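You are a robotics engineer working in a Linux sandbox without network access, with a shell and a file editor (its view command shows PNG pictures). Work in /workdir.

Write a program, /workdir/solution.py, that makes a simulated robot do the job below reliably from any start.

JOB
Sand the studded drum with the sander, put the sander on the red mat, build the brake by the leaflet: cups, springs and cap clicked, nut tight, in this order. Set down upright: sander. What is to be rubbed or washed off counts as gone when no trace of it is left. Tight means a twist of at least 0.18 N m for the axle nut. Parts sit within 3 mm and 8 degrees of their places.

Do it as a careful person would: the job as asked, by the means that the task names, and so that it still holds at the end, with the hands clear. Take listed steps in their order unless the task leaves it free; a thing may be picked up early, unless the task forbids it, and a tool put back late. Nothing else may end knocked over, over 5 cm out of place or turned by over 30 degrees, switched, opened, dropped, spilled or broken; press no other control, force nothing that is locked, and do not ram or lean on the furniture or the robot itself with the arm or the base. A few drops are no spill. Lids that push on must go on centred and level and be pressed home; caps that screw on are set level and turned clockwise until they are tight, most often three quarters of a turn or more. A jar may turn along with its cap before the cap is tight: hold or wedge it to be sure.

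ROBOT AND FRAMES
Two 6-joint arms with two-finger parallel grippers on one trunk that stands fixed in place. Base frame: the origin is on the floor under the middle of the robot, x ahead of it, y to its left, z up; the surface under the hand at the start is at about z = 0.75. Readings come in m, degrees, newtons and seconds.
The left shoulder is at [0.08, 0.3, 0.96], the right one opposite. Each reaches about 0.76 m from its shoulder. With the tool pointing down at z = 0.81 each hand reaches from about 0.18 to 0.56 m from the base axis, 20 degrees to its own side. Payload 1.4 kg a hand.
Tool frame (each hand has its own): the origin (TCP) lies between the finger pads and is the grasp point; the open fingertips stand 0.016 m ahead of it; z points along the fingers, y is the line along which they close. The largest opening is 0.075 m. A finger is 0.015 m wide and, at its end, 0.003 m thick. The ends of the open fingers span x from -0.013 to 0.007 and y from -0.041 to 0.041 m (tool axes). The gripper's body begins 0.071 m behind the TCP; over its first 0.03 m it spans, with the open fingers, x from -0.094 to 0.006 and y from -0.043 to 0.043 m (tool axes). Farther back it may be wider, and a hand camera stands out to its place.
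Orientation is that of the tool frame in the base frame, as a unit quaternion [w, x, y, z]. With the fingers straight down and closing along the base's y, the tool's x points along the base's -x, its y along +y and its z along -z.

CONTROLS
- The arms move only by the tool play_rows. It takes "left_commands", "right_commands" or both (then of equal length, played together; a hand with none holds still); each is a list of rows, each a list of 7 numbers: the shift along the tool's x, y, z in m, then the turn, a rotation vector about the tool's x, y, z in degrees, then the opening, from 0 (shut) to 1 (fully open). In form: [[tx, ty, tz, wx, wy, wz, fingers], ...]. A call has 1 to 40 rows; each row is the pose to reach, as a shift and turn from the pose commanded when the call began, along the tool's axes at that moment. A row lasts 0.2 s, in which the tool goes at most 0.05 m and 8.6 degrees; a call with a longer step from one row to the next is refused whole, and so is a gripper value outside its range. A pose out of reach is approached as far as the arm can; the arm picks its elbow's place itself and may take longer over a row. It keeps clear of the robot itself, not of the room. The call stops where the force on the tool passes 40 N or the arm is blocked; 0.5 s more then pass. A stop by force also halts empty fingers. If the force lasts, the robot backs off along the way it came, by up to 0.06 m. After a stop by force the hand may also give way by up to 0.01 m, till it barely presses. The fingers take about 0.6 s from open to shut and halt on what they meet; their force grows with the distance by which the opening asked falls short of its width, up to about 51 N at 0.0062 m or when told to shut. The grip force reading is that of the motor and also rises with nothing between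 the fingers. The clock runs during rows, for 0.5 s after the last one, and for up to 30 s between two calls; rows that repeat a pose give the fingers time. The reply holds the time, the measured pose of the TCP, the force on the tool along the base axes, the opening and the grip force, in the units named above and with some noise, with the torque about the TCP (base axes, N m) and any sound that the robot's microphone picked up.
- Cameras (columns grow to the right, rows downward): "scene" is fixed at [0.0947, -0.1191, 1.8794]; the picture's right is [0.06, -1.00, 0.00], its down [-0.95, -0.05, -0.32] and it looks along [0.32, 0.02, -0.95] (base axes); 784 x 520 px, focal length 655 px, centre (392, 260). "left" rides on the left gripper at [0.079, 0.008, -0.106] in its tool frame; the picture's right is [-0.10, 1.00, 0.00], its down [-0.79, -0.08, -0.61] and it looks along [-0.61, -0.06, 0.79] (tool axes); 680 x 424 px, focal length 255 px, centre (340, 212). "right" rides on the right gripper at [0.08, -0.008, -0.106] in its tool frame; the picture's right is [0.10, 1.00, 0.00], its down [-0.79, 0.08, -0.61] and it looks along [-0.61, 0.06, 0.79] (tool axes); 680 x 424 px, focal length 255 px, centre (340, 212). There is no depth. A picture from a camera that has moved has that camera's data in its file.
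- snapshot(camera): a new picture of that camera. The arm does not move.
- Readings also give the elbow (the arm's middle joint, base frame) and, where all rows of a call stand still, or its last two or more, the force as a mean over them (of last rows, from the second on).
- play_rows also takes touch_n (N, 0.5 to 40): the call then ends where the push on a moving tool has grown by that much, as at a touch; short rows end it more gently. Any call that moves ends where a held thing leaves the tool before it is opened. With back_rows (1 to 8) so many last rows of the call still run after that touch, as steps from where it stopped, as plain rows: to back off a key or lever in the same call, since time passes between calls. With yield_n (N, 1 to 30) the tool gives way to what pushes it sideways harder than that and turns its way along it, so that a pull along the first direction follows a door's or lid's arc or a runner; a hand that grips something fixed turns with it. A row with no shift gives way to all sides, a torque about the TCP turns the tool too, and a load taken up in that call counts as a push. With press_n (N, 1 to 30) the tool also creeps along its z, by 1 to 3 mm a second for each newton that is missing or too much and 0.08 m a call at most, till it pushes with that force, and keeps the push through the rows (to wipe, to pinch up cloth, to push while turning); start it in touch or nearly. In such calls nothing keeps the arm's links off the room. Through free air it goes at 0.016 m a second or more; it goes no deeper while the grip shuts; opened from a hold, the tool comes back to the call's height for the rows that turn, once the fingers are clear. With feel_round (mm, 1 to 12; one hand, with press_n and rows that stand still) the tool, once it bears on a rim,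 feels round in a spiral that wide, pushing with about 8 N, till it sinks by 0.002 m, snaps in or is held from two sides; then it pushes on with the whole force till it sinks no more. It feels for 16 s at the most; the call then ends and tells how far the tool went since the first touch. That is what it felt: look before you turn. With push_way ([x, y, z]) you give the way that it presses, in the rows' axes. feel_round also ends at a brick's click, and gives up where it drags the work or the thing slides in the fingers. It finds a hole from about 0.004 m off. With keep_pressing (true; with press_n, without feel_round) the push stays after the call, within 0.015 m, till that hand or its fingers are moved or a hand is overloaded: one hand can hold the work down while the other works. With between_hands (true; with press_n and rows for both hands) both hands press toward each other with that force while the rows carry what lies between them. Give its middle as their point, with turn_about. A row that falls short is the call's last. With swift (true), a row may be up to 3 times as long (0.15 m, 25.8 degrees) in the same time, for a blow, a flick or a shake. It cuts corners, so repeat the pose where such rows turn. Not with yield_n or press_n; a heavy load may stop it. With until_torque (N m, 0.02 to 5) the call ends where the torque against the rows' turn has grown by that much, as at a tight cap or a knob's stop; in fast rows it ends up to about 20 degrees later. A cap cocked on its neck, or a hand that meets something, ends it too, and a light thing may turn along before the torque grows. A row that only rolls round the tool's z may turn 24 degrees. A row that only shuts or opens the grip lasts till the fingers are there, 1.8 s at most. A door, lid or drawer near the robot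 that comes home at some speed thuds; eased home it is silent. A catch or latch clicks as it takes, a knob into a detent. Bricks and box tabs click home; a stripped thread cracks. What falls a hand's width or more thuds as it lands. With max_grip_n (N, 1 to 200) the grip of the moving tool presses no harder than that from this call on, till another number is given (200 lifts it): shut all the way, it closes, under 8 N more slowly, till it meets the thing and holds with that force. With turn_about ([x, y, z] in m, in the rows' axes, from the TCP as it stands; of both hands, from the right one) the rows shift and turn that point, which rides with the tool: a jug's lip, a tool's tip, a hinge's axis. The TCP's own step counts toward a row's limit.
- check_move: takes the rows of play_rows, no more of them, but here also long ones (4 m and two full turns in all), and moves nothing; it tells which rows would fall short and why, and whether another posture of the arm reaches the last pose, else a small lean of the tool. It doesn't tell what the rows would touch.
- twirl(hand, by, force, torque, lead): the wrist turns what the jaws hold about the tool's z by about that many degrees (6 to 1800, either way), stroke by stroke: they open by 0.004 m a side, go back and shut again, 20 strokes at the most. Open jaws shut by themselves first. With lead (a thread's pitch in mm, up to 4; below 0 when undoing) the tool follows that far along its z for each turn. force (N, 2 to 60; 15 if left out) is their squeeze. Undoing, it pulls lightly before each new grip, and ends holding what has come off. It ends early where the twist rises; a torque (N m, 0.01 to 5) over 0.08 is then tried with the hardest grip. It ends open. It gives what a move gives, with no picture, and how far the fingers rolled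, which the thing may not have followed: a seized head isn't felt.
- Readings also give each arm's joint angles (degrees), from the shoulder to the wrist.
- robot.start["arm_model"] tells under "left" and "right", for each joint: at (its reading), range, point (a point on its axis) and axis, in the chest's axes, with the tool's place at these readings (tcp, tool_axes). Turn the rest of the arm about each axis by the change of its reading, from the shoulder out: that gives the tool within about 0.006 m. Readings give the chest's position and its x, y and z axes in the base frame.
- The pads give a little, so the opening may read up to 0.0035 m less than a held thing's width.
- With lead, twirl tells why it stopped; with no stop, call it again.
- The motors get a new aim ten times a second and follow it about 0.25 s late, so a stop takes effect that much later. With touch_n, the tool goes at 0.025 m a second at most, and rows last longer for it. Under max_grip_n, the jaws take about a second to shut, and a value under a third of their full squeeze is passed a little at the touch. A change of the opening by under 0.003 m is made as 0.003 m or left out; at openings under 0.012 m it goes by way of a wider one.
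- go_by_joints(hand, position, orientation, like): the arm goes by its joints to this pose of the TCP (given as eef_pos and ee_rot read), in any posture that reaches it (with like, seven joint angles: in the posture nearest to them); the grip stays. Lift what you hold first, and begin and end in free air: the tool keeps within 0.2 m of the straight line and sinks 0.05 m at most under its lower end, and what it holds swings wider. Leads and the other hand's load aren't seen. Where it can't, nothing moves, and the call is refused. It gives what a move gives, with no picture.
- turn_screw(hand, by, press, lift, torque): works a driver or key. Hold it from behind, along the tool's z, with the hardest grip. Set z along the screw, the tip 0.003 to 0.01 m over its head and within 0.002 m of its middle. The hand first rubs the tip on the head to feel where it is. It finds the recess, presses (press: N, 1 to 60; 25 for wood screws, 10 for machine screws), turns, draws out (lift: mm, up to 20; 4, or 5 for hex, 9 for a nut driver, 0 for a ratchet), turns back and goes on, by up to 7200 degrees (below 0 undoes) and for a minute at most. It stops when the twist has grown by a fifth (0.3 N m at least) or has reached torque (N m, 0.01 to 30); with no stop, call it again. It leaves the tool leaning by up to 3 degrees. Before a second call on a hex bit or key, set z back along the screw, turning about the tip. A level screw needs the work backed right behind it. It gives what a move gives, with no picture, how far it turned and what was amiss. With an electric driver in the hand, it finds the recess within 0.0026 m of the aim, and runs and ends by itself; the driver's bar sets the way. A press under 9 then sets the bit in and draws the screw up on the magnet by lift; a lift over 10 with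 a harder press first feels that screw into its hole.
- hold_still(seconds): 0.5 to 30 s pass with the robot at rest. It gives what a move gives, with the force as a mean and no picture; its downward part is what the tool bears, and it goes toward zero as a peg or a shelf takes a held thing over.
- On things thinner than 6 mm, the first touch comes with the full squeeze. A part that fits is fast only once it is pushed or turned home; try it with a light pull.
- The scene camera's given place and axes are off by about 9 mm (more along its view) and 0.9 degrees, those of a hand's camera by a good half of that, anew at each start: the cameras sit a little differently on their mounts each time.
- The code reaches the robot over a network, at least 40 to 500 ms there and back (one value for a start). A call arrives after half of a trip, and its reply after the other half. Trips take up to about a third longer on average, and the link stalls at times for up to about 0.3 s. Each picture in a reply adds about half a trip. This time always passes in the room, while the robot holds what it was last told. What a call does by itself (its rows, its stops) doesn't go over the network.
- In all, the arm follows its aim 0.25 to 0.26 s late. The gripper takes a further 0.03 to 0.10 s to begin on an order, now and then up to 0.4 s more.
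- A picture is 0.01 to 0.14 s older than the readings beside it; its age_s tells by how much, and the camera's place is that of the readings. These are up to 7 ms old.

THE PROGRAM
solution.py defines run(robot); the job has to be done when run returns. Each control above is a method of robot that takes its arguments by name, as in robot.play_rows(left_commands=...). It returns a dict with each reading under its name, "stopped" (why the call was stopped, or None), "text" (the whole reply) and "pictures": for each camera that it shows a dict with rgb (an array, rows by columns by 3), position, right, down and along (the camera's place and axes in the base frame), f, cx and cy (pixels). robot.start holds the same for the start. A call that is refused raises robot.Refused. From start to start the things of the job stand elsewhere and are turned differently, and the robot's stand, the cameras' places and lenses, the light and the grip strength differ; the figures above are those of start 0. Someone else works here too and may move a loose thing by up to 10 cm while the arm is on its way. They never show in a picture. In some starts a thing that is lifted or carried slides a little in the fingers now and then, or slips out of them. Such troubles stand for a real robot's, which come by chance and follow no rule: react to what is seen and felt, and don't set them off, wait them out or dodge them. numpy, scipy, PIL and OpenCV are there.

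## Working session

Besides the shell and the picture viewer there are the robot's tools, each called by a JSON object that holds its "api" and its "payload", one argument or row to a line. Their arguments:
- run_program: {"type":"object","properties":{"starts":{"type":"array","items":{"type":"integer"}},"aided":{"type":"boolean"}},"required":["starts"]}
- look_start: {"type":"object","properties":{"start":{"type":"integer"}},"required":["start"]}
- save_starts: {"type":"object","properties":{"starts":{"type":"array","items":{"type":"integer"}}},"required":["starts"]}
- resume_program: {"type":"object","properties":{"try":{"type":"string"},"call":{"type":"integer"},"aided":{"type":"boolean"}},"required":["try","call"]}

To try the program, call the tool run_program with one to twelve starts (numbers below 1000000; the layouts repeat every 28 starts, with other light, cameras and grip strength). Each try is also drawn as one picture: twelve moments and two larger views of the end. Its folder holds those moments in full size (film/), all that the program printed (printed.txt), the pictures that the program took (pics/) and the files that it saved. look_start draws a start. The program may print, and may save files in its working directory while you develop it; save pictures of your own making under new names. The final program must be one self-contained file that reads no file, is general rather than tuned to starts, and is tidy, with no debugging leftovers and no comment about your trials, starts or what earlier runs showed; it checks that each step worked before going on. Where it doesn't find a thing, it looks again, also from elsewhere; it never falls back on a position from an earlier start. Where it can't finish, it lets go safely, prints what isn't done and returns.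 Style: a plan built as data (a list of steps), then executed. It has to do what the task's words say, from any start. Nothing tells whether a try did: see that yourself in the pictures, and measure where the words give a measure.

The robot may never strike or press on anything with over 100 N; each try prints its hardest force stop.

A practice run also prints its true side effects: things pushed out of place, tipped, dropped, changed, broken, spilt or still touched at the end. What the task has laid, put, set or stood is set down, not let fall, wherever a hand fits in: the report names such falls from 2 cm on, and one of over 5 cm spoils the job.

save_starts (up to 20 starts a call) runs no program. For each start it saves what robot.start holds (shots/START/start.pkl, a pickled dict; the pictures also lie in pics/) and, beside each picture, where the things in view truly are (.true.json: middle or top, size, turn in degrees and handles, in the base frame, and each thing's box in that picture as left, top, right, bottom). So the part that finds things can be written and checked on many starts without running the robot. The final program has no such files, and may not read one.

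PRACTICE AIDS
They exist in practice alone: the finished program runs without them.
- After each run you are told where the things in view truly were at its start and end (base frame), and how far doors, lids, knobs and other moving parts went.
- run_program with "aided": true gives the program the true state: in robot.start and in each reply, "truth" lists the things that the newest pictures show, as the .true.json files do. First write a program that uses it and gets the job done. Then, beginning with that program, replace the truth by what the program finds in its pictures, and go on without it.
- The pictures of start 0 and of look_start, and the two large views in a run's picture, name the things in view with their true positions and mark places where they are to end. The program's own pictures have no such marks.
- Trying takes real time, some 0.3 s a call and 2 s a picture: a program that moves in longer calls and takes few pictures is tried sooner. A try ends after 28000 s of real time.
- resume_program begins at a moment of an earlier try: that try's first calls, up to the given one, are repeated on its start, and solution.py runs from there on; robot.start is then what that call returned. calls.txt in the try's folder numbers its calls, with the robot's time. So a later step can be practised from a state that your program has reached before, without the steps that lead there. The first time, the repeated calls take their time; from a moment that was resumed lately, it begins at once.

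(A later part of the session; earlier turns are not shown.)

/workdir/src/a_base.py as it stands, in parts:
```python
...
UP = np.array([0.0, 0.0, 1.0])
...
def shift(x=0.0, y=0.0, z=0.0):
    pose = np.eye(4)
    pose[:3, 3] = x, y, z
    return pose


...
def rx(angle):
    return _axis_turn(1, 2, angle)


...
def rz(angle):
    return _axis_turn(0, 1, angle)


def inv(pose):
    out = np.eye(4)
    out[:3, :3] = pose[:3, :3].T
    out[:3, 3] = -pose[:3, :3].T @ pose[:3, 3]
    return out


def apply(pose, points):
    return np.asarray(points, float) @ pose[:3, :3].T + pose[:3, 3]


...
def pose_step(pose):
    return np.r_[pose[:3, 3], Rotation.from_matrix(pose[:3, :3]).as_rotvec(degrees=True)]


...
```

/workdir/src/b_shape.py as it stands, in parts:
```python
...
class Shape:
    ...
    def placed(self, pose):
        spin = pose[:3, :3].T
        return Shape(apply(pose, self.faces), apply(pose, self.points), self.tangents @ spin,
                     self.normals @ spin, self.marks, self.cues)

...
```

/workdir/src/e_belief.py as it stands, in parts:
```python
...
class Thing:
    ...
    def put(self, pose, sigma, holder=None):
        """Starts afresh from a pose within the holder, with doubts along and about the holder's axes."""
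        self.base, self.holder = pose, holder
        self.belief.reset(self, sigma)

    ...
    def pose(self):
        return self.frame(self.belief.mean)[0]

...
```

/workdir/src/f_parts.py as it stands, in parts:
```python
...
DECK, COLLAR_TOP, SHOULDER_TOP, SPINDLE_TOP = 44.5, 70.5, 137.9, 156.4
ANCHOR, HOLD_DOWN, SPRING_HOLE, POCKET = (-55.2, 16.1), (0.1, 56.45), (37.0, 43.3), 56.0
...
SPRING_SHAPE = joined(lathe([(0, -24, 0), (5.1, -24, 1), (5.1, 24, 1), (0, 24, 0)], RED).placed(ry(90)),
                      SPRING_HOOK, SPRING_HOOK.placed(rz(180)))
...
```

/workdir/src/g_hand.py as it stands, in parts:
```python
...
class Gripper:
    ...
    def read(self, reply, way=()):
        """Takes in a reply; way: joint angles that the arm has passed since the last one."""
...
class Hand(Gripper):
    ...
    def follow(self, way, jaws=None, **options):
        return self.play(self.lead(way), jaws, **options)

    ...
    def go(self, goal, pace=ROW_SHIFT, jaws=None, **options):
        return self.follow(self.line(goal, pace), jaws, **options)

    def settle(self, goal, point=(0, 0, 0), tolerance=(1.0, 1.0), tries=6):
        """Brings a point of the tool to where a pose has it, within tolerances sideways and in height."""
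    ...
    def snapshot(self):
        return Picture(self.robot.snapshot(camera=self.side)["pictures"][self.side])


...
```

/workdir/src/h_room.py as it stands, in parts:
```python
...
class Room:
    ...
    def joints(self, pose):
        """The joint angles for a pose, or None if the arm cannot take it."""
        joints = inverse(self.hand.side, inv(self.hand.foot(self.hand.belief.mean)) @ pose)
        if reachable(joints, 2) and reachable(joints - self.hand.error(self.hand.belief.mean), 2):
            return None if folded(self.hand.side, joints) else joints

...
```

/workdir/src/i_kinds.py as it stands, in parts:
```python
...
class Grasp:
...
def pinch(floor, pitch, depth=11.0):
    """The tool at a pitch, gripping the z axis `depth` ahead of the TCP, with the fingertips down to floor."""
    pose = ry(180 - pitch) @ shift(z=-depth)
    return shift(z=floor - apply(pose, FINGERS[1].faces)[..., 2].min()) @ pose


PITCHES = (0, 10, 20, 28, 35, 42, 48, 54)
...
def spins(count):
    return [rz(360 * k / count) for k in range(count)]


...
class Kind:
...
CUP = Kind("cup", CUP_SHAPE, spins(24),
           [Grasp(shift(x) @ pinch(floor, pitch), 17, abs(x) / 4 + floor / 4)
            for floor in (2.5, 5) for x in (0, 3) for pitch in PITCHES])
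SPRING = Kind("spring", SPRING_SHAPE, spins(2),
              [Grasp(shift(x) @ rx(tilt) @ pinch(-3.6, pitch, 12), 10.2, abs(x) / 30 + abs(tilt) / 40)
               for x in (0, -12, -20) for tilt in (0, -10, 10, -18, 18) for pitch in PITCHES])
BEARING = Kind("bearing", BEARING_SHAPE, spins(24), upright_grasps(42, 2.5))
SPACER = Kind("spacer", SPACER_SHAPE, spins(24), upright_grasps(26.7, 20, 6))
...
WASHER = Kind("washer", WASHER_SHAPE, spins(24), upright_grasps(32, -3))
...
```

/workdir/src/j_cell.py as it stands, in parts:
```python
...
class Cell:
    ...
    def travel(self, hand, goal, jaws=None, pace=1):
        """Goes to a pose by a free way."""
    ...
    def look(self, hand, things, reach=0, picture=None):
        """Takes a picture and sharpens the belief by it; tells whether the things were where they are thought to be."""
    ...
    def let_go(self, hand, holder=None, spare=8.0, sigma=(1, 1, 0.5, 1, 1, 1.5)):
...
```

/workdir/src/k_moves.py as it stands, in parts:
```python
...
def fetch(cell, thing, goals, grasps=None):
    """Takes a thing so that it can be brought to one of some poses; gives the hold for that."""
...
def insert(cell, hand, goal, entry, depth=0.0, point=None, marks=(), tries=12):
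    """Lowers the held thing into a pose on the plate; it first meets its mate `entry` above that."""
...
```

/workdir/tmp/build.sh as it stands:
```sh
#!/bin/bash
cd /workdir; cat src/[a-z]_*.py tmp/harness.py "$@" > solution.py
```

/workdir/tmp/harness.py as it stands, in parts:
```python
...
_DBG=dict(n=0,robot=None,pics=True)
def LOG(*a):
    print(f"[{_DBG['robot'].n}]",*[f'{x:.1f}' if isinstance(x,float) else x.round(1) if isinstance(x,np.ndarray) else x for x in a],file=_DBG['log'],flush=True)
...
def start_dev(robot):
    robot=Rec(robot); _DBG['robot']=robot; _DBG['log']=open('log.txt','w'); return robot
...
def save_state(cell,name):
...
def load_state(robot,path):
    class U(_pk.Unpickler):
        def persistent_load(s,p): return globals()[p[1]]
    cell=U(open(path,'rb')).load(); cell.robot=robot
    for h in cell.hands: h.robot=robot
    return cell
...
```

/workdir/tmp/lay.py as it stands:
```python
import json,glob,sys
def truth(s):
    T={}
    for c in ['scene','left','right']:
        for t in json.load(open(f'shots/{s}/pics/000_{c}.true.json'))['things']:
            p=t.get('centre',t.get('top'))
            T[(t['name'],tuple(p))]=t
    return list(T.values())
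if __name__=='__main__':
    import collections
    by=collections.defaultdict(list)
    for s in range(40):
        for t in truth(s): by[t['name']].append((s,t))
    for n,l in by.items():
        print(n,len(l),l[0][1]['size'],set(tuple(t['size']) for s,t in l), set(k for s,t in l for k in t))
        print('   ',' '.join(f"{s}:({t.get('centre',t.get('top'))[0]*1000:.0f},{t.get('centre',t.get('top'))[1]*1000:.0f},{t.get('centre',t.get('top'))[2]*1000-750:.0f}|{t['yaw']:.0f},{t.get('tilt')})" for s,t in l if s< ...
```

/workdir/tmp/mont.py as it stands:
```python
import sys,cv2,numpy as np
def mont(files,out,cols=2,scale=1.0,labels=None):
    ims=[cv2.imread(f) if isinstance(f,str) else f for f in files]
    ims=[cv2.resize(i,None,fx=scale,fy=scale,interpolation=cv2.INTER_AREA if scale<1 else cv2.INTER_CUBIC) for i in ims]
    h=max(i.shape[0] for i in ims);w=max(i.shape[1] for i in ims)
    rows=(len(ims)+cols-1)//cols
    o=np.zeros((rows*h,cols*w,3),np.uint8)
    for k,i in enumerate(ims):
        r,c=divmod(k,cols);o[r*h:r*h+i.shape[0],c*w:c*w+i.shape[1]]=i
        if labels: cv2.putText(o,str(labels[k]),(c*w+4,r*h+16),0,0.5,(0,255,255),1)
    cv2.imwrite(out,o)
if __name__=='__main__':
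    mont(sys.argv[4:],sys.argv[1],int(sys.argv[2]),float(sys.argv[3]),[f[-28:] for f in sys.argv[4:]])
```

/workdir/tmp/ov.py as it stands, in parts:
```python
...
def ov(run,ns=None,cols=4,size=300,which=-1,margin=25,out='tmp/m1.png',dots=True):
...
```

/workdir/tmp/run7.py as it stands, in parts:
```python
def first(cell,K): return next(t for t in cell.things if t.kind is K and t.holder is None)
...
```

View /workdir/start0/pics/000_scene.png

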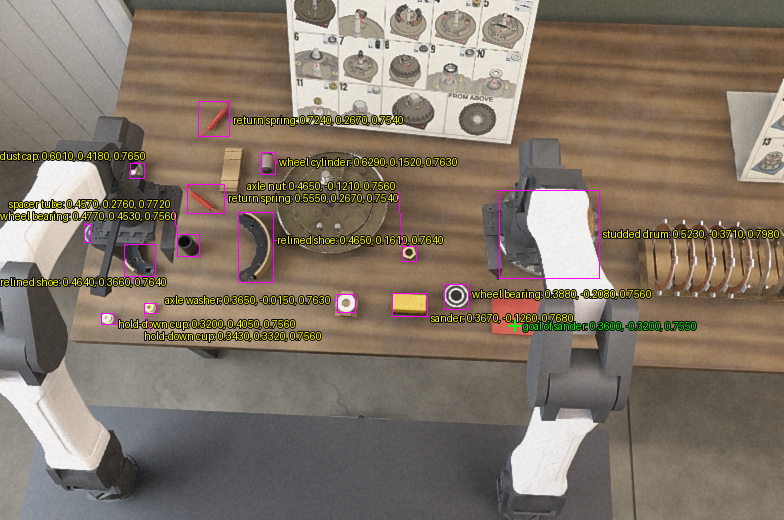

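```bash
cd /workdir && ls runs/016_start24 runs/016_start24/film && cat runs/016_start24/log.txt | tail -70 && tail -5 runs/016_start24/calls.txt && cat tmp/tools.py && python tmp/lay.py | cut -c1-1500
```

```text
runs/016_start24:
calls.pkl
calls.txt
film
film.png
log.txt
pics
printed.txt
solution.py
state_118.pkl
state_21.pkl
state_66.pkl
state_91.pkl

runs/016_start24/film:
00_0s.png
01_12s.png
02_25s.png
03_39s.png
04_54s.png
05_67s.png
06_88s.png
07_104s.png
08_117s.png
09_131s.png
10_161s.png
11_172s.png
[9] look l plate:0.66/571 f0.83 s2.1 
[11] look l plate:0.65/637 f0.82 s1.2 
[13] look l plate:0.66/648 f0.83 s2.1 
[16] look r plate:0.58/673 f0.79 s2.5 
[18] look r plate:0.58/659 f0.82 s3.3 
[20] look r plate:0.60/674 f0.82 s1.6 
[21] saved cal 21
[21] fetch wheel cylinder 36 5 inf 1.3
[23] look l wheel cylinder:0.53/155 f0.70 s0.8 
[25] look l wheel cylinder:0.54/156 f0.70 s1.2 
[30] took wheel cylinder left off [ 0.2  0.3  0.1 -0.1  0.1  0.1] opening 20.7 [ 1.1  0.3 -0.2]
[32] look l wheel cylinder:0.74/128 f0.79 s1.2 
[35] down [ 1.2 -1.   1.1  0.  -0.2 -0.1] [ 0.5 -1.   5.3]
[39] look l wheel cylinder:0.75/154 f0.80 s2.0 
[39] fetch wheel cylinder 50 5 1.8 1.3
[41] look l wheel cylinder:0.70/136 f0.82 s0.8 
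[43] look l wheel cylinder:0.64/99 f0.83 s3.2 
[46] took wheel cylinder left off [-0.4 -0.6  0.2  0.1 -0.2 -0. ] opening 20.9 [-1.9  1.4  1. ]
[48] look l wheel cylinder:0.58/146 f0.83 s1.8 
[50] look l plate:0.66/535 wheel cylinder:0.62/146 f0.84 s2.5 
[52] look l plate:0.64/499 wheel cylinder:0.64/141 f0.84 s2.2 
[57] tap [0.3 0.2 7.5] [-0.8  0.1  1.4] [-0.5  0.5  2.5]
[60] tap [-0.1  0.4  4.1] [-0.3 -0.3  1.2] [-0.9  0.7  2.8]
[61] in [-0.2 -0.3  0.9] [-3.4  1.2  2.6]
[62] look l plate:0.64/491 wheel cylinder:0.58/140 f0.84 s2.5 
[62] in [-0.6  0.1  0.8] [0.1 0.3 0.1]
[66] look l plate:0.70/510 wheel cylinder:0.64/160 f0.83 s3.7 
[66] end [-1.   0.4  0.5 -0.6 -0.1  0.3]
[66] saved wheel cylinder 66
[66] fetch right shoe 33 36 0.7 0.4
[68] look l right shoe:0.71/416 f0.82 s1.7 
[70] look l right shoe:0.68/486 f0.76 s2.0 
[75] took right shoe left off [ 0.9  0.1 -0.1  0.1  0.2 -0. ] opening 4.8 [1.8 0.7 0.4]
[77] look l right shoe:0.61/422 f0.68 s3.0 
[79] look l plate:0.66/422 right shoe:0.64/423 f0.72 s3.1 
[81] look l plate:0.67/412 right shoe:0.64/422 f0.73 s3.6 
[85] tap [-0.1  0.7 12.6] [-1.6  0.  -0. ] [-2.7  2.2 -0.1]
[86] in [-0.8 -0.4 -0.4] [-1.6  0.9  5.6]
[87] look l plate:0.66/430 right shoe:0.61/416 f0.68 s5.8 
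[87] in [-1.  -0.5  0.1] [ 0.  -0.1 -0.1]
[91] look l plate:0.65/424 right shoe:0.69/459 f0.83 s3.5 
[91] end [-1.  -0.5  0.8 -0.1 -0.1 -0.4]
[91] saved right shoe 91
[91] fetch left shoe 32 31 0.8 0.2
[93] look l left shoe:0.67/350 f0.83 s1.2 
[95] look l left shoe:0.66/365 f0.82 s1.9 
[100] took left shoe left off [ 0.1  0.9 -0.5 -0.   0.1 -0.1] opening 4.8 [-0.4 -1.2  1.2]
[102] look l left shoe:0.65/302 f0.75 s1.9 
[104] look l plate:0.63/328 left shoe:0.63/305 f0.77 s2.2 
[106] look l plate:0.64/302 left shoe:0.64/305 f0.76 s2.9 
[112] tap [-1.2  0.5 11.2] [-1.4  0.3  2. ] [-2.1 -0.9 -0.1]
[113] in [0.  0.4 1. ] [ 2.7 -1.6  6.5]
[114] look l plate:0.61/346 left shoe:0.64/299 f0.76 s2.5 
[114] in [-0.5  0.6  0.6] [-0.   0.  -0.1]
[118] look l plate:0.65/463 left shoe:0.68/344 f0.81 s2.3 
[118] end [-0.6  0.7  0.9  0.  -0.3  0.2]
[118] saved left shoe 118
114 167.9 s snapshot
115 168.8 s play_rows
116 170.1 s play_rows
117 171.5 s play_rows
118 171.5 s snapshot
import sys,json,glob,pickle,os,time
import numpy as np,cv2
sys.path.insert(0,'/workdir/tmp')
from mont import mont
np.set_printoptions(precision=2,suppress=True,linewidth=200)
G={}
for f in sorted(glob.glob('/workdir/src/[a-z]_*.py')): exec(compile(open(f).read(),f,'exec'),globals())
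def load(f):
    c=json.load(open(f.replace('.png','.json'))); c['rgb']=cv2.imread(f)[...,::-1]; p=Picture(c); p.file=f; return p
def overlay(pic,items,zoom=3,crop=None,flip=True,margin=20,col=None,vis=True):
    """items: list of (shape,pose in camera)"""
    faces=[apply(p,s.faces) for s,p in items]
    px=[]
    for k,(s,p) in enumerate(items):
        i=s.edges(inv(p)[:3,3]); P=apply(p,s.points[i]); P=P[P[:,2]>10]
        if vis: P=P[~hidden(P,np.concatenate(faces),2.5)]
        px.append(pic.project(P))
    if crop is None:
        a=px[0] if len(px[0]) else np.array([[340,212.]]); crop=[*(np.maximum(a.min(0)-margin,0)).astype(int),*np.minimum(a.max(0)+margin,pic.size).astype(int)]
    x0,y0,x1,y1=crop
    if x1<=x0+2 or y1<=y0+2: x0,y0,x1,y1=0,0,*pic.size
    im=cv2.resize(pic.rgb[y0:y1,x0:x1,::-1],None,fx=zoom,fy=zoom,interpolation=cv2.INTER_CUBIC)
    cols=[(0,255,0),(255,0,255),(255,255,0),(0,200,255),(255,100,0)]
    for k,a in enumerate(px):
        for q in a: cv2.circle(im,tuple((((q-[x0,y0]+0.5)*zoom-0.5)*16).round().astype(int).tolist()),10 if zoom<5 else 16,cols[k%5],-1,cv2.LINE_AA,4)
    return np.ascontiguousarray(im[::-1,::-1]) if flip else im
def finger_blind(pic,side):
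    g=cv2.GaussianBlur(pic.rgb,(0,0),1).astype(int)
    m=np.zeros(g.shape[:2],np.uint8)
    for poly in ([[270,175],[282,200],[280,424],[100,424],[110,310]],[[412,165],[398,190],[400,424],[580,424],[580,300]]):
        poly=np.array(poly)
        if side=='right': poly[:,0]=679-poly[:,0]
        cv2.fillPoly(m,[poly],1)
    m[310:]=1
    pic.blind=m
def read_pose(r,side):
    q=r[side+'_ee_rot']; T=np.eye(4); T[:3,:3]=Rotation.from_quat([*q[1:],q[0]]).as_matrix(); T[:3,3]=np.array(r[side+'_eef_pos'])*1000-BENCH; return T
def snaps(run,tag=None):
    L=pickle.load(open(f'runs/{run}/log.pkl','rb')); out=[]; last=L[0]['r']
    for l in L:
        if l['kind']=='snap':
            p=Picture(l['pic']); p.side=l['side']; p.tag=l['tag']; p.r=last; p.l=l
            if tag is None or l['tag']==tag: out.append(p)
        else: last=l['r']
    return out
def show(p,crop=None,zoom=1,flip=True,gamma=1):
    im=p.rgb[...,::-1]
    if crop is not None: im=im[crop[1]:crop[3],crop[0]:crop[2]]
    if gamma!=1: im=(255*(im/255.)**gamma).astype(np.uint8)
    if flip: im=im[::-1,::-1]
    return cv2.resize(im,None,fx=zoom,fy=zoom,interpolation=cv2.INTER_CUBIC)
def calls(run):
    out=[]
    with open(glob.glob(f'/workdir/runs/{run}*/calls.pkl')[0] if '_' not in run else f'/workdir/runs/{run}/calls.pkl','rb') as f:
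        while True:
            try: c=pickle.load(f)
            except Exception: break
            out.append(c)
    return out
def unpack(v): return {**v,'rgb':cv2.imdecode(v['png'],1)}
sander 40 [0.06, 0.032, 0.036] {(0.06, 0.032, 0.036)} {'tilt', 'name', 'yaw', 'foot_top_z', 'centre', 'box', 'size'}
    0:(367,-126,18|-90,0) 1:(335,-40,18|-12,0) 2:(227,-125,18|-100,0) 3:(309,84,18|87,0) 4:(358,-43,18|-68,0) 5:(331,-212,18|-19,0) 6:(333,-4,18|89,0) 7:(370,-52,18|-5,0) 8:(327,-130,18|-166,0) 9:(325,-170,18|-1,0) 10:(375,-229,18|-90,0) 11:(303,-164,18|72,0) 12:(342,-161,18|21,0) 13:(256,-91,18|-95,0) 14:(456,-97,18|5,0) 15:(277,-119,18|-70,0) 16:(342,-94,18|43,0) 17:(455,-292,18|-91,0) 18:(309,-50,18|45,0) 19:(388,-52,18|132,0) 20:(311,-297,18|-95,0) 21:(340,-103,18|-138,0) 22:(449,123,18|72,0) 23:(285,-61,18|177,0) 24:(343,-138,18|-103,0) 25:(340,-28,18|-92,0) 26:(357,-212,18|-152,0) 27:(392,-74,18|44,0)
studded drum 40 [0.189, 0.189, 0.096] {(0.189, 0.189, 0.096)} {'tilt', 'name', 'yaw', 'foot_top_z', 'centre', 'box', 'size'}
    0:(523,-371,48|101,0) 1:(565,-189,48|-159,0) 2:(456,-133,48|-69,0) 3:(500,-48,48|147,0) 4:(544,-273,48|36,0) 5:(573,-327,48|-104,0) 6:(525,-188,48|90,0) 7:(547,-283,48|-92,0) 8:(518,-310,48|7,0) 9:(511,-270,48|-90,0) 10:(531,-201,48|92,0) 11:(463,-282,48|15,0) 12:(506,-179,48|-5,0) 13:(444,-170,48|-126,0) 14:(547,-264,48|-1,0) 15:(502,-172,48|12,0) 16:(518,-207,48|66,0) 17:(620,-390,48|-63,0) 18:(483,-121,48|5,0) 19:(537,-225,48|85,0) 20:(481,-335,48|92,0) 21:(556,-184,48|153,0) 22:(663,164,48|-116,0) 23:(497,-168,48|108,0) 24:(550,-166,48|51,0) 25:(517,-157,48|177,0) 26:(566,-295,48|-1,0) 27:(579,-204,48|-42,0)
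red mat 38 [0.096, 0.072] {(0.096, 0.072)} {'size', 'top', 'name', 'yaw'}
    0:(360,-320,5|-90,None) 1:(360,-270,5|-90,None) 2:(260,-220,5|-90,None) 3:(310,-120,5|-90,None) 4:(410,-220,5|-90,None) 5:(360,-320,5|-90,None) 6:(310,-220,5|-90,None) 7:(360,-270,5|-90,None) 8:(310,-320,5|-90,None) 9:(310,-320,5|-90,None) 10:(310,-270,5|-90,None) 11:(310,-320,5|-90,None) 12:(310,-270,5|-90,None) 13:(260,-220,5|-90,None) 14:(360,-220,5|-90,None) 15:(310,-220,5|-90,None) 16:(360,-270,5|-90,None) 17:(360,-370,5|-90,None) 18:(310,-170,5|-90,None) 19:(360,-270,5|-90,None) 21:(360,-220,5|-90,None) 22:(552,28,5|-45,None) 23:(310,-220,5|-90,None) 24:(360,-270,5|-90,None) 25:(360,-170,5|-90,None) 26:(360,-320,5|-90,None) 27:(410,-220,5|-90,None)
wheel cylinder 39 [0.038, 0.022, 0.027] {(0.038, 0.022, 0.027)} {'tilt', 'name', 'yaw', 'foot_top_z', 'centre', 'box', 'size'}
    0:(629,152,13|180,0) 1:(403,-74,13|101,0) 2:(223,292,13|-157,0) 3:(509,333,13|-20,0) 4:(390,324,13|3,0) 5:(497,185,13|38,0) 6:(454,-64,13|-2,0) 7:(516,245,13|56,0) 8:(772,255,13|-157,0) 9:(757,262,13|131,0) 10:(637,170,13|-38,0) 11:(390,173,13|35,0) 12:(662,298,13|-84,0) 13:(216,118,13|-95,0) 14:(692,442,13|165,0) 15:(489,488,13|-118,0) 16:(790,369,13|2,0) 17:(394,22,13|146,0) 18:(494,41,13|-28,0) 19:(522,290,13|-174,0) 20:(649,342,13|163,0) 21:(795,331,13|-169,0) 22:(526,510,13|-19,0) 23:(317,330,13|-131,0) 24:(366,378,13|72,0) 25:(336,418,13|-85,0) 26:(781,299,13|-48,0) 27:(405,217,13|103,0)
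relined shoe 80 [0.066, 0.13, 0.028] {(0.066, 0.13, 0.028)} {'tilt', 'name', 'yaw', 'foot_top_z', 'centre', 'box', 'size'}
    0:(464,366,14|89,180) 0:(465,161,14|-76,0) 1:(430,446,14|99,180) 1:(435,317,14|-92,0) 2:(345,468,14|118,180) 2:(334,321,14|-86,0) 3:(441,582,14|89,180) 3:(429,457,14|-84,0) 4:(528,503,14|96,180) 4:(498,281,14|2,0) 5:(434,408,14|83,180) 5:(468,292,14|-115,0) 6:(428,486,14|91,180) 6:(429,392,14|-92,0) 7:(450,443,14|104,180) 7:(415,173,14|165,0) 8:(452,379,14|111,180) 8:(432,153,14|-82,0) 9:(438,381,14|91,180) 9:(364,144,14|-84,0) 10:(460,442,14|104,180) 10:(332,164,14|49,0) 11:(436,403,14|92,180) 11:(422,261,14|-89,0) 12:(408,420,14|93,180) 12:(346,216,14|-100,0) 13:(367,498,14|70,180) 13:(297,229,14|-9,0) 14:(417,466,14|89,180) 14:(495,289,14|36,0) 15:(342,446,14|65,180) 15:(426,299,14|-143,0) 16:(466,467,14|92,180) 16:(444,314,14|-61,0) 17:(437,336,14|76,180) 17:(426,218,14|-88,0) 18:(400,544,14|110,180) 18:(389,424,14|-79,0) 19:(470,421,14|90,180) 19:(329,243,14|-133,0) 20:(468,269,14|99,180) 20:(393,103,14|36,0) 21:(460,465,14|78,180) 21:(414,339,14|-115,0) 22:(150,602,14|123,180) 22:(188,480,14|-42,0) 23:(436,477,14|117,180) 23:(420,369,14|-90,0) 24:(484,415,14|77,180) 24:(422,275,14|-97,0) 25:(434,552,14|97,180) 25:(421,342,14|-179,0) 26:(471,394,14|107,180) 26:(450,258,14|-90,0) 27:(468,487,14|94,180) 27:(484,395,14|-92,0)
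wheel bearing 79 [0.042, 0.042, 0.012] {(0.042, 0.042, 0.012)} {'tilt', 'name', 'yaw', 'foot_top_z', 'centre', 'box', 'size'}
    0:(477,453,6|87,0) 0:(388,-208,6|142,0) 1:(452,222,6|77,0) 1:(374,110,6|39,0) 2:(207,110,6|-92,0) 2:(270,219,6|85,0) 3:(313,341,6|-170,0) 3:(396,377,6|-172,0) 4:(360,486,6|12,0) 4:(360,151,6|179,0) 5:(406,76,6|166,0) 5:(404,175,6|-71,0) 6:(314,484,6|-94,0) 6:(361,151,6|123,0) 7:(601,178,6|94,0) 7:(323,175,6|84,0) 8:(279,96,6|-62,0) 8:(363,69,6|17,0) 9:(464,267,6|11,0) 9:(338,287,6|98,0) 10:(288,468,6|-126,0) 11:(298,224,6|-130,0) 11:(310,131,6|-16,0) 12:(362,114,6|-60,0) 12:(462,496,6|99,0) 13:(353,383,6|-139,0) 13:(252,11,6|104,0) 14:(401,151,6|45,0) 14:(371,246,6|-60,0) 15:(676,434,6|-89,0) 15:(285,176,6|-78,0) 16:(331,99,6|155,0) 16:(358,202,6|174,0) 17:(438,-122,6|-57,0) 17:(420,-49,6|94,0) 18:(457,315,6|-15,0) 18:(380,240,6|-93,0) 19:(342,123,6|-11,0) 19:(325,477,6|14,0) 20:(508,182,6|14,0) 20:(356,-190,6|-146,0) 21:(427,61,6|51,0) 21:(313,240,6|-166,0) 22:(278,352,6|-47,0) 22:(391,201,6|-54,0) 23:(335,256,6|-63,0) 23:(317,184,6|-81,0) 24:(345,108,6|-36,0) 24:(406,184,6|49,0) 25:(403,221,6|-68,0) 25:(339,305,6|-155,0) 26:(334,260,6|-3,0) 26:(348,116,6|-31,0) 27:(356,509,6|106,0) 27:(437,9,6|73,0)
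spacer tube 40 [0.027, 0.027, 0.044] {(0.027, 0.027, 0.044)} {'tilt', 'name', 'yaw', 'foot_top_z', 'centre', 'box', 'size'}
    0:(457,276,22|149,0) 1:(300,310,22|-127,0) 2:(297,-8,22|30,0) 3:(253,275,22|-36,0) 4:(589,-22,22|-118,0) 5:(308,246,22|95,0) 6:(297,225,22|79,0) 7:(652,-104,22|76,0) 8:(340,-209,22|151,0) 9:(280,307,22|-141,0) 10:(368,263,22|-107,0) 11:(374,-60,22|21,0) 12:(303,-87,22|164,0) 13:(405,1,22|-6,0) 14:(523,-16,22|-170,0) 15:(378,20,22|63,0) 16:(505,200,22|-92,0) 17:(539,167,22|13,0) 18:(384,29,22|-13,0) 19:(430,76,22|62,0) 20:(367,-11,22|38,0) 21:(331,166,22|156,0) 22:(338,503,22|101,0) 23:(436,-5,22|58,0) 24:(425,61,22|-174,0) 25:(685,248,22|-50,0) 26:(361,324,22|168,0) 27:(634,-3,22|22,0)
axle washer 40 [0.032, 0.032, 0.003] {(0.032, 0.032, 0.003)} {'tilt', 'name', 'yaw', 'foot_top_z', 'centre', 'box', 'size'}
    0:(365,-15,13|-90,0) 1:(365,35,13|-90,0) 2:(265,85,13|-90,0) 3:(315,185,13|-90,0) 4:(415,85,13|-90,0) 5:(365,-15,13|-90,0) 6:(315,85,13|-90,0) 7:(365,35,13|-90,0) 8:(315,-15,13|-90,0) 9:(315,-15,13|-90,0) 10:(315,35,13|-90,0) 11:(315,-15,13|-90,0) 12:(315,35,13|-90,0) 13:(265,85,13|-90,0) 14:(365,85,13|-90,0) 15:(315,85,13|-90,0) 16:(365,35,13|-90,0) 17:(365,-65,13|-90,0) 18:(315,135,13|-90,0) 19:(365,35,13|-90,0) 20:(315,-115,13|-90,0) 21:(365,85,13|-90,0) 22:(339,247,13|-45,0) 23:(315,85,13|-90,0) 24:(365,35,13|-90,0) 25:(365,135,13|-90,0) 26:(365,-15,13|-90,0) 27:(415,85,13|-90,0)
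hold-down cup 79 [0.017, 0.017, 0.012] {(0.017, 0.017, 0.012)} {'tilt', 'name', 'yaw', 'foot_top_z', 'centre', 'size'}
    0:(320,405,6|-104,0) 0:(343,332,6|-99,0) 1:(310,485,6|-35,0) 1:(336,403,6|92,0) 2:(225,497,6|74,0) 2:(237,410,6|-74,0) 3:(337,534,6|82,0) 3:(274,476,6|-118,0) 4:(454,414,6|-64,0) 4:(363,398,6|105,0) 5:(368,334,6|-149,0) 6:(321,427,6|-10,0) 6:(418,312,6|-56,0) 7:(354,423,6|-5,0) 7:(321,264,6|78,0) 8:(331,441,6|160,0) 8:(432,237,6|101,0) 9:(335,417,6|-149,0) 9:(353,217,6|95,0) 10:(379,309,6|110,0) 10:(296,309,6|-95,0) 11:(279,388,6|13,0) 11:(368,336,6|126,0) 12:(297,428,6|-84,0) 12:(279,368,6|-89,0) 13:(268,478,6|1,0) 13:(283,359,6|-146,0) 14:(408,542,6|-49,0) 14:(330,371,6|122,0) 15:(302,541,6|-95,0) 15:(324,296,6|-42,0) 16:(316,385,6|2,0) 16:(406,215,6|176,0) 17:(330,330,6|-145,0) 17:(300,227,6|-148,0) 18:(272,531,6|-45,0) 18:(280,411,6|10,0) 19:(339,342,6|64,0) 19:(355,391,6|131,0) 20:(325,318,6|105,0) 20:(355,207,6|-148,0) 21:(312,524,6|-43,0) 21:(323,433,6|-164,0) 22:(75,450,6|-132,0) 22:(50,511,6|41,0) 23:(338,470,6|-80,0) 23:(258,281,6|168,0) 24:(533,488,6|-8,0) 24:(375,440,6|-128,0) 25:(359,473,6|58,0) 25:(426,434,6|159,0) 26:(323,395,6|93,0) 26:(309,325,6|-139,0) 27:(445,307,6|-9,0) 27:(407,293,6|12,0)
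return spring 78 [0.09, 0.011, 0.019] {(0.09, 0.011, 0.019)} {'tilt', 'name', 'yaw', 'foot_top_z', 'centre', 'box', 'size'}
    0:(555,267,4|-125,72) 0:(724,267,4|-31,72) 1:(606,207,4|10,72) 1:(738,347,4|-35,72) 2:(470,283,4|177,72) 2:(423,251,4|-15,72) 3:(596,339,4|-1,72) 3:(599,506,4|-13,72) 4:(651,357,4|-7,72) 4:(680,239,4|98,72) 5:(585,220,12|-90,0) 5:(648,183,4|56,72) 6:(491,283,4|58,72) 6:(595,320,12|-90,0) 7:(585,270,12|-90,0) 7:(645,270,12|-90,0) 8:(614,287,4|171,72) 8:(588,141,4|-126,72) 9:(549,322,4|123,72) 10:(484,254,4|122,72) 10:(601,361,4|169,72) 11:(597,320,4|-168,72) 11:(600,106,4|71,72) 12:(495,218,4|-54,72) 13:(427,271,4|173,72) 13:(581,201,4|72,72) 14:(585,320,12|-90,0) 14:(645,320,12|-90,0) 15:(535,320,12|-90,0) 15:(619,241,4|-106,72) 16:(587,221,4|18,72) 16:(681,127,4|-93,72) 17:(594,104,4|111,72) 17:(661,79,4|97,72) 18:(529,442,4|10,72) 18:(595,370,12|-90,0) 19:(585,270,12|-90,0) 19:(602,391,4|-169,72) 20:(557,60,4|135,72) 20:(595,120,12|-90,0) 21:(585,320,12|-90,0) 21:(778,400,4|5,72) 22:(329,569,12|-45,0) 22:(354,662,4|-159,72) 23:(513,272,4|-142,72) 23:(613,195,4|-82,72) 24:(653,217,4|-140,72) 24:(625,376,4|-17,72) 25:(548,442,4|15,72) 25:(708,381,4|-94,72) 26:(585,220,12|-90,0) 26:(653,120,4|-36,72) 27:(497,230,4|-106,72) 27:(705,288,4|70,72)
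axle nut 38 [0.025, 0.022, 0.012] {(0.025, 0.022, 0.012)} {'tilt', 'name', 'yaw', 'foot_top_z', 'centre', 'box', 'size'}
    0:(465,-121,6|-44,0) 1:(432,-12,6|-23,0) 3:(258,131,6|-68,0) 4:(419,10,6|-68,0) 5:(391,-140,6|-106,0) 6:(488,1,6|-101,0) 7:(525,-121,6|42,0) 8:(395,-142,6|-48,0) 9:(366,-85,6|124,0) 10:(380,-63,6|116,0) 11:(387,-115,6|-12,0) 12:(371,-70,6|-109,0) 13:(336,56,6|-11,0) 14:(323,-61,6|-129,0) 16:(513,-45,6|81,0) 17:(514,-214,6|47,0) 18:(265,14,6|15,0) 19:(393,-130,6|36,0) 20:(447,-207,6|17,0) 21:(454,-15,6|-128,0) 22:(431,254,6|-145,0) 23:(316,12,6|39,0) 24:(384,-25,6|-144,0) 25:(426,34,6|-78,0) 26:(396,-103,6|-164,0) 27:(368,41,6|58,0)
dust cap 40 [0.059, 0.059, 0.03] {(0.059, 0.059, 0.03)} {'tilt', 'name', 'yaw', 'foot_top_z', 'centre', 'box', 'size'}
    0:(601,418,15|-26,0) 1:(599,395,15|43,0) 2:(552,442,15|35,0) 3:(565,577,15|91,0) 4:(769,375,15|109,0) 5:(711,340,15|123,0) 6:(564,453,15|-28,0) 7:(713,447,15|67,0) 8:(706,373,15|19,0) 9:(640,380,15|82,0) 10:(769,292,15|-95,0) 11:(689,398,15|-70,0) 12:(588,382,15|-96,0) 13:(635,478,15|108,0) 14:(615,424,15|179,0) 15:(598,453,15|-74,0) 16:(683,387,15|-53,0) 17:(650,347,15|78,0) 18:(559,535,15|141,0) 19:(737,352,15|-58,0) 20:(716,249,15|-67,0) 21:(605,508,15|108,0) 22:(310,737,15|-36,0) 23:(629,410,15|38,0) 24:(639,470,15|4,0) 25:(667,534,15|53,0) 26:(606,357,15|50,0) 27:(616,403,15|104,0)
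cork-lined disc 9 [0.128, 0.128, 0.003] {(0.128, 0.128, 0.003)} {'tilt', 'name', 'yaw', 'foot_top_z', 'centre', 'box', 'size'}
    2:(355,-450,69|0,90) 5:(455,-550,69|0,90) 9:(405,-550,69|0,90) 10:(405,-500,69|0,90) 12:(405,-500,69|0,90) 15:(405,-450,69|0,90) 20:(405,-650,69|0,90)
```

View /workdir/runs/016_start24/film.png

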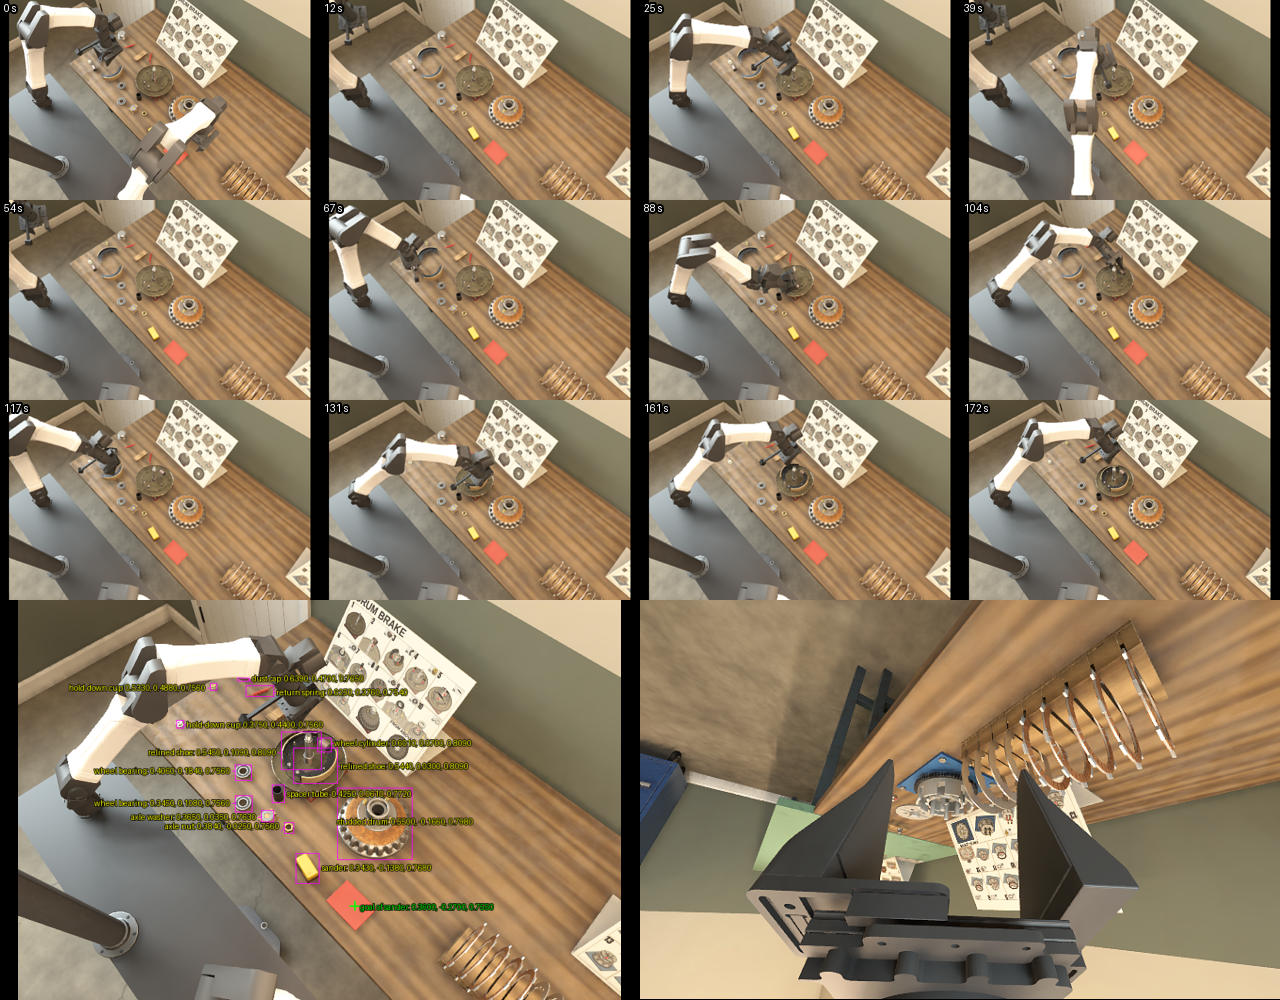

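```bash
cd /workdir && cat > tmp/run8.py <<'EOF'
def sounds(r): return {k:v for k,v in r.items() if k not in ('text','truth','pictures') and not k.startswith(('left_','right_','chest')) and v}
def run(robot):
    robot=start_dev(robot); _DBG['n']=118; cell=load_state(robot,'/workdir/runs/016_start24/state_118.pkl')
    P=cell.plate; Z=DECK+14.7
    th=min((t for t in cell.things if t.kind is CUP),key=lambda t:t.pose[0,3])
    goals=[shift(HOLD_DOWN[0],HOLD_DOWN[1],Z+1.4)@r for r in spins(24)]
    f=fetch(cell,th,[P.pose@g for g in goals]); h=f.hand; goal=goals[f.index]
    LOG(pose_step(f.grasp.pose),h.joints)
    insert(cell,h,goal,8.5)
    save_state(cell,'cup in')
    q=h.joints.copy()
    for F in (4,7,10,13,16,20,24,28):
        h.push=-F*UP; tr=h.follow([q,q])
        LOG(F,tr,h.force,apply(inv(P.pose@goal)@th.pose,[0,0,0]),h.joints-q,sounds(h.reply))
        if F in (10,20): cell.look(h,[P,th])
    print(h.reply['text'])
    h.push=np.zeros(3); h.follow([h.joints]*2)
    cell.let_go(h,P,5); h.go(shift(z=40)@h.pose,12); cell.look(h,[P,th]); LOG('end',pose_step(inv(P.pose@goal)@th.pose))
    save_state(cell,'cup')
EOF
tmp/build.sh tmp/run8.py
```

```text
(no output)
```

{"api": "resume_program", "payload": {
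  "try": "runs/016_start24",
  "call": 118,
  "aided": true
}}

```text
start 24: the program ran to its end; ended at 210 s after 35 calls; force stops 0; side effects: none; picture: runs/017_start24/film.png
truly, at the start (base frame, m): sander middle [0.343, -0.138, 0.768], turned -103.0 degrees; studded drum middle [0.55, -0.166, 0.798], turned 51.0 degrees; red mat top [0.36, -0.27, 0.755], turned -90.0 degrees; wheel cylinder middle [0.366, 0.378, 0.763], turned 72.0 degrees; relined shoe middle [0.484, 0.415, 0.764], turned 77.0 degrees; wheel bearing middle [0.345, 0.108, 0.756], turned -36.0 degrees; relined shoe middle [0.422, 0.275, 0.764], turned -97.0 degrees; wheel bearing middle [0.406, 0.184, 0.756], turned 49.0 degrees; spacer tube middle [0.425, 0.061, 0.772], turned -174.0 degrees; axle washer middle [0.365, 0.035, 0.763], turned -90.0 degrees; hold-down cup middle [0.533, 0.488, 0.756], turned -8.0 degrees; hold-down cup middle [0.375, 0.44, 0.756], turned -128.0 degrees; return spring middle [0.653, 0.217, 0.754], turned -140.0 degrees; return spring middle [0.625, 0.376, 0.754], turned -17.0 degrees; axle nut middle [0.384, -0.025, 0.756], turned -144.0 degrees; dust cap middle [0.639, 0.47, 0.765], turned 4.0 degrees
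truly, at the end (base frame, m): sander middle [0.343, -0.138, 0.768], turned -103.0 degrees; studded drum middle [0.55, -0.166, 0.798], turned 51.0 degrees; red mat top [0.36, -0.27, 0.755], turned -90.0 degrees; wheel cylinder middle [0.601, 0.07, 0.809], turned -89.0 degrees; relined shoe middle [0.545, 0.109, 0.809], turned 90.0 degrees; wheel bearing middle [0.345, 0.108, 0.756], turned -36.0 degrees; relined shoe middle [0.544, 0.03, 0.809], turned -90.0 degrees; wheel bearing middle [0.406, 0.184, 0.756], turned 49.0 degrees; spacer tube middle [0.425, 0.061, 0.772], turned -174.0 degrees; axle washer middle [0.365, 0.035, 0.763], turned -90.0 degrees; hold-down cup middle [0.533, 0.488, 0.756], turned -8.0 degrees; hold-down cup middle [0.545, 0.126, 0.817], turned 120.0 degrees; return spring middle [0.625, 0.376, 0.754], turned -17.0 degrees; axle nut middle [0.384, -0.025, 0.756], turned -144.0 degrees; dust cap middle [0.639, 0.47, 0.765], turned 4.0 degrees; cork-lined disc middle [0.455, -0.56, 0.819], turned 0.0 degrees
clock: 205.4
left_eef_pos: [0.5434, 0.1329, 0.8289]
left_ee_rot: [0.128, 0.684, 0.704, -0.145]
left_ft_force: [-2.4, -0.6, 22.0]
left_wrist_torque: [-0.04, -0.03, 0.07]
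left_opening: 0.0156
left_grip_force: 60.4
left_joint angles: [16.5, 60.5, 0.0, 47.0, 66.9, 68.2, -70.8]
left_elbow: [0.3, 0.2288, 1.0901]
right_eef_pos: [0.2586, -0.5812, 0.9728]
right_ee_rot: [0.231, 0.446, 0.859, -0.101]
right_ft_force: [-0.1, 0.1, -0.4]
right_wrist_torque: [0.0, 0.04, 0.04]
right_opening: 0.075
right_grip_force: 0.1
right_joint angles: [-55.8, -1.2, 0.0, 109.5, 42.6, 87.7, -0.3]
right_elbow: [0.0681, -0.3119, 1.2238]
left joints allow a turn about the tool's z of: [40.0, -60.0]
chest position: [-0.0004, -0.0001, 0.9599]
chest axes: [[1.0, 0.0, 0.0004], [0.0, 1.0, 0.0001], [-0.0004, -0.0001, 1.0]]
```

```bash
cd /workdir && cat runs/017_start24/log.txt; python tmp/ov.py - "" 2>/dev/null; python - <<'EOF'
import sys; sys.path.insert(0,'tmp')
from ov import *
ov('017_start24',None,cols=5,size=240)
EOF
```

```text
[0] fetch cup 28 10 3.2 2.2
[2] look l cup:0.83/108 f0.83 s0.7 
[4] look l cup:0.81/112 f0.83 s1.5 
[6] took cup left off [ 0.4 -0.8  0.5 -0.   0.4 -0. ] opening 15.6 [0.1 1.6 1.3]
[8] look l cup:0.68/102 f0.83 s2.3 
[8] [ -0.8   0.   22.4   0.  160.    0. ] [-25.3  19.3 123.2  16.   85.8  -2.1]
[10] look l plate:0.65/441 cup:0.66/102 f0.71 s2.7 
[12] look l plate:0.64/393 cup:0.71/102 f0.69 s2.9 
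[18] tap [-0.3 -0.3  7.6] [-0.2  0.6  2.4] [-2.1 -0.1  1.6]
[19] in [0.2 0.3 1.7] [ 4.1 -0.9  7.1]
[20] look l plate:0.65/352 cup:0.75/96 f0.69 s2.4 
[20] in [0.2 0.5 1.7] [0.2 0.3 0.1]
[20] saved cup in 138
[21] 4 None [-1.7  0.1  3.7] [-0.6  0.2  2.1] [ 0.   0.1 -0.   0.   0.1  0.2] {'clock': 198.0, "left joints allow a turn about the tool's z of": [40.0, -40.0]}
[22] 7 None [-0.7  0.3  8.5] [-0.1  0.5  2.3] [-0.1 -0.3  0.8 -0.6 -0.   0.1] {'clock': 199.0, "left joints allow a turn about the tool's z of": [40.0, -40.0]}
[23] 10 None [-2.5  0.9  9.1] [-0.5  1.2  3.2] [ 0.2  0.3 -0.3  0.2  0.3  0. ] {'clock': 199.9, "left joints allow a turn about the tool's z of": [40.0, -40.0]}
[24] look l plate:0.65/364 cup:0.73/100 f0.68 s3.6 
[25] 13 None [ 2.5 -1.2 12.1] [-0.6  0.7  2.7] [-0.1  0.2 -0.1  0.1  0.2 -0.2] {'clock': 201.3, "left joints allow a turn about the tool's z of": [40.0, -40.0]}
[26] 16 None [ 3.5 -1.1 14.9] [-0.5  0.8  2.8] [ 0.1 -0.3  1.1 -0.9  0.4  0.3] {'clock': 202.2, "left joints allow a turn about the tool's z of": [40.0, -40.0]}
[27] 20 None [-3.4  0.2 18.1] [-0.7  0.2  1.1] [-0.1  0.9 -0.7  0.6  0.4 -0.1] {'clock': 203.2, "left joints allow a turn about the tool's z of": [40.0, -40.0], 'heard': 'snap'}
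[28] look l plate:0.64/352 cup:0.74/93 f0.69 s2.4 
[29] 24 None [ 2.4 -0.6 21. ] [-0.7 -0.8  0.1] [ 0.1  0.   1.3 -0.8  0.4  0.2] {'clock': 204.4, "left joints allow a turn about the tool's z of": [40.0, -60.0]}
[30] 28 None [-2.4 -0.6 22. ] [-1.  -0.1  1.7] [-0.1  0.3  0.6 -0.3  0.6 -0.1] {'clock': 205.4, "left joints allow a turn about the tool's z of": [40.0, -60.0]}
[35] look l plate:0.65/495 cup:0.78/110 f0.70 s2.2 
[35] end [-0.1  0.1  0.9  0.2  0.3  0.1]
[35] saved cup 153
```

View /workdir/tmp/m1.png

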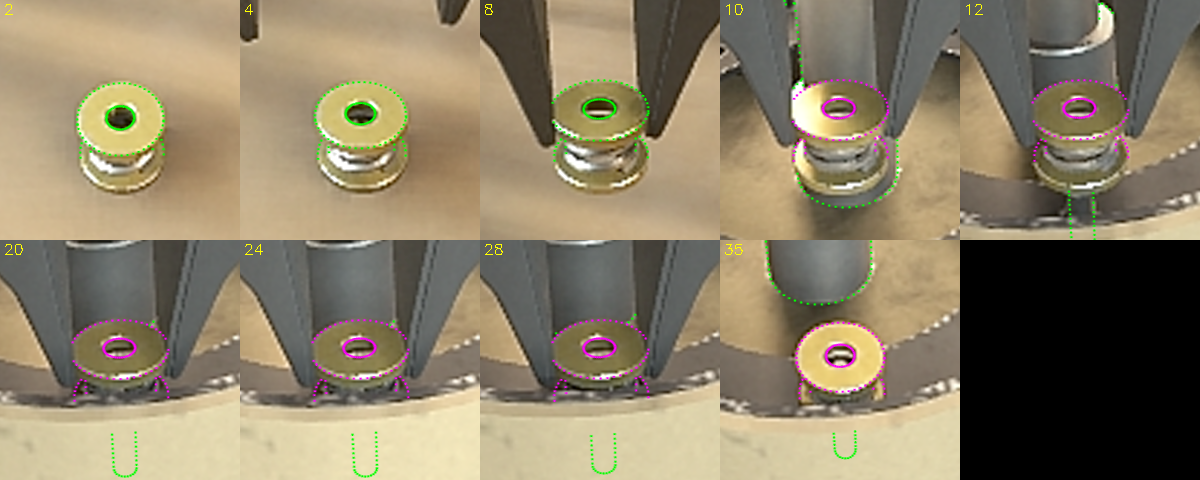

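```bash
cd /workdir && tail -2 runs/017_start24/calls.txt && python - <<'EOF'
import re
s=open('src/i_kinds.py').read()
s=s.replace('''BEARING = Kind(''','''LYING_SPRING = Kind("spring", SPRING_SHAPE.placed(rx(72)),
                    grasps=[Grasp(rz(way) @ shift(x) @ rx(tilt) @ pinch(-3.6, pitch, 12), 10.2, abs(x) / 30 + abs(tilt) / 40)
                            for way in (0, 180) for x in (0, -12) for tilt in (0, -10, 10, -18, 18) for pitch in PITCHES])
BEARING = Kind(''')
open('src/i_kinds.py','w').write(s)
EOF
cat > tmp/run8.py <<'EOF'
def run(robot):
    robot=start_dev(robot); _DBG['n']=153; cell=load_state(robot,'/workdir/runs/017_start24/state_153.pkl')
    P=cell.plate; Z=DECK+14.7
    for t in cell.things:
        if t.kind is SPRING: t.kind=LYING_SPRING; t.put(t.pose@rx(-72),[6,6,.3,.1,.1,2])
    th=max((t for t in cell.things if t.kind is LYING_SPRING),key=lambda t:t.pose[1,3])
    W=first(cell,WASHER)
    goals=[W.pose@r@shift(0,-4,3+5.1) for r in spins(24)]
    f=fetch(cell,th,goals); h=f.hand
    LOG(pose_step(f.grasp.pose),h.joints)
    goal=lambda: W.pose@spins(24)[f.index]@shift(0,-4,3+5.1)
    at=lambda z: shift(z=z)@goal()@inv(th.pose)@h.pose
    cell.travel(h,at(25)); cell.look(h,[W,th],12); h.go(at(6),8); cell.look(h,[W,th]); h.settle(at(3),(0,0,11),(1.5,2))
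    h.push=-1.0*UP; h.go(at(-1),3); LOG(pose_step(inv(goal())@th.pose),h.force); save_state(cell,'on washer')
    cell.let_go(h,None,30)
    for i in range(12):
        h.snapshot(); LOG([(t['centre'],t['yaw'],t['tilt']) for t in robot.truth if t['name']=='return spring'])
        if i>5: robot.hold_still(seconds=2)
    h.go(shift(z=30)@h.pose,12); th.kind=SPRING; th.put(goal()@shift(0,6,0),[3,5,.5,15,.5,4])
    cell.look(h,[th,W],12); LOG(pose_step(inv(goal())@th.pose))
    save_state(cell,'spring')
EOF
tmp/build.sh tmp/run8.py
```

```text
152 210.2 s play_rows
153 210.2 s snapshot
```

{"api": "resume_program", "payload": {
  "try": "runs/017_start24",
  "call": 153,
  "aided": true
}}

```text
start 24: the program crashed; ended at 210 s after 0 calls; force stops 0; side effects: none; picture: runs/018_start24/film.png
truly, at the start (base frame, m): sander middle [0.343, -0.138, 0.768], turned -103.0 degrees; studded drum middle [0.55, -0.166, 0.798], turned 51.0 degrees; red mat top [0.36, -0.27, 0.755], turned -90.0 degrees; wheel cylinder middle [0.366, 0.378, 0.763], turned 72.0 degrees; relined shoe middle [0.484, 0.415, 0.764], turned 77.0 degrees; wheel bearing middle [0.345, 0.108, 0.756], turned -36.0 degrees; relined shoe middle [0.422, 0.275, 0.764], turned -97.0 degrees; wheel bearing middle [0.406, 0.184, 0.756], turned 49.0 degrees; spacer tube middle [0.425, 0.061, 0.772], turned -174.0 degrees; axle washer middle [0.365, 0.035, 0.763], turned -90.0 degrees; hold-down cup middle [0.533, 0.488, 0.756], turned -8.0 degrees; hold-down cup middle [0.375, 0.44, 0.756], turned -128.0 degrees; return spring middle [0.653, 0.217, 0.754], turned -140.0 degrees; return spring middle [0.625, 0.376, 0.754], turned -17.0 degrees; axle nut middle [0.384, -0.025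, 0.756], turned -144.0 degrees; dust cap middle [0.639, 0.47, 0.765], turned 4.0 degrees
truly, at the end (base frame, m): sander middle [0.343, -0.138, 0.768], turned -103.0 degrees; studded drum middle [0.55, -0.166, 0.798], turned 51.0 degrees; red mat top [0.36, -0.27, 0.755], turned -90.0 degrees; wheel cylinder middle [0.601, 0.07, 0.809], turned -89.0 degrees; relined shoe middle [0.545, 0.109, 0.809], turned 90.0 degrees; wheel bearing middle [0.345, 0.108, 0.756], turned -36.0 degrees; relined shoe middle [0.544, 0.03, 0.809], turned -90.0 degrees; wheel bearing middle [0.406, 0.184, 0.756], turned 49.0 degrees; spacer tube middle [0.425, 0.061, 0.772], turned -174.0 degrees; axle washer middle [0.365, 0.035, 0.763], turned -90.0 degrees; hold-down cup middle [0.533, 0.488, 0.756], turned -8.0 degrees; hold-down cup middle [0.545, 0.126, 0.817], turned 120.0 degrees; return spring middle [0.625, 0.376, 0.754], turned -17.0 degrees; axle nut middle [0.384, -0.025, 0.756], turned -144.0 degrees; dust cap middle [0.639, 0.47, 0.765], turned 4.0 degrees; cork-lined disc middle [0.455, -0.56, 0.819], turned 0.0 degrees
Traceback (most recent call last):
  File "solution.py", line 1449, in run
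    W=first(cell,WASHER)
      ^^^^^
NameError: name 'first' is not defined. Did you mean: 'list'?
```

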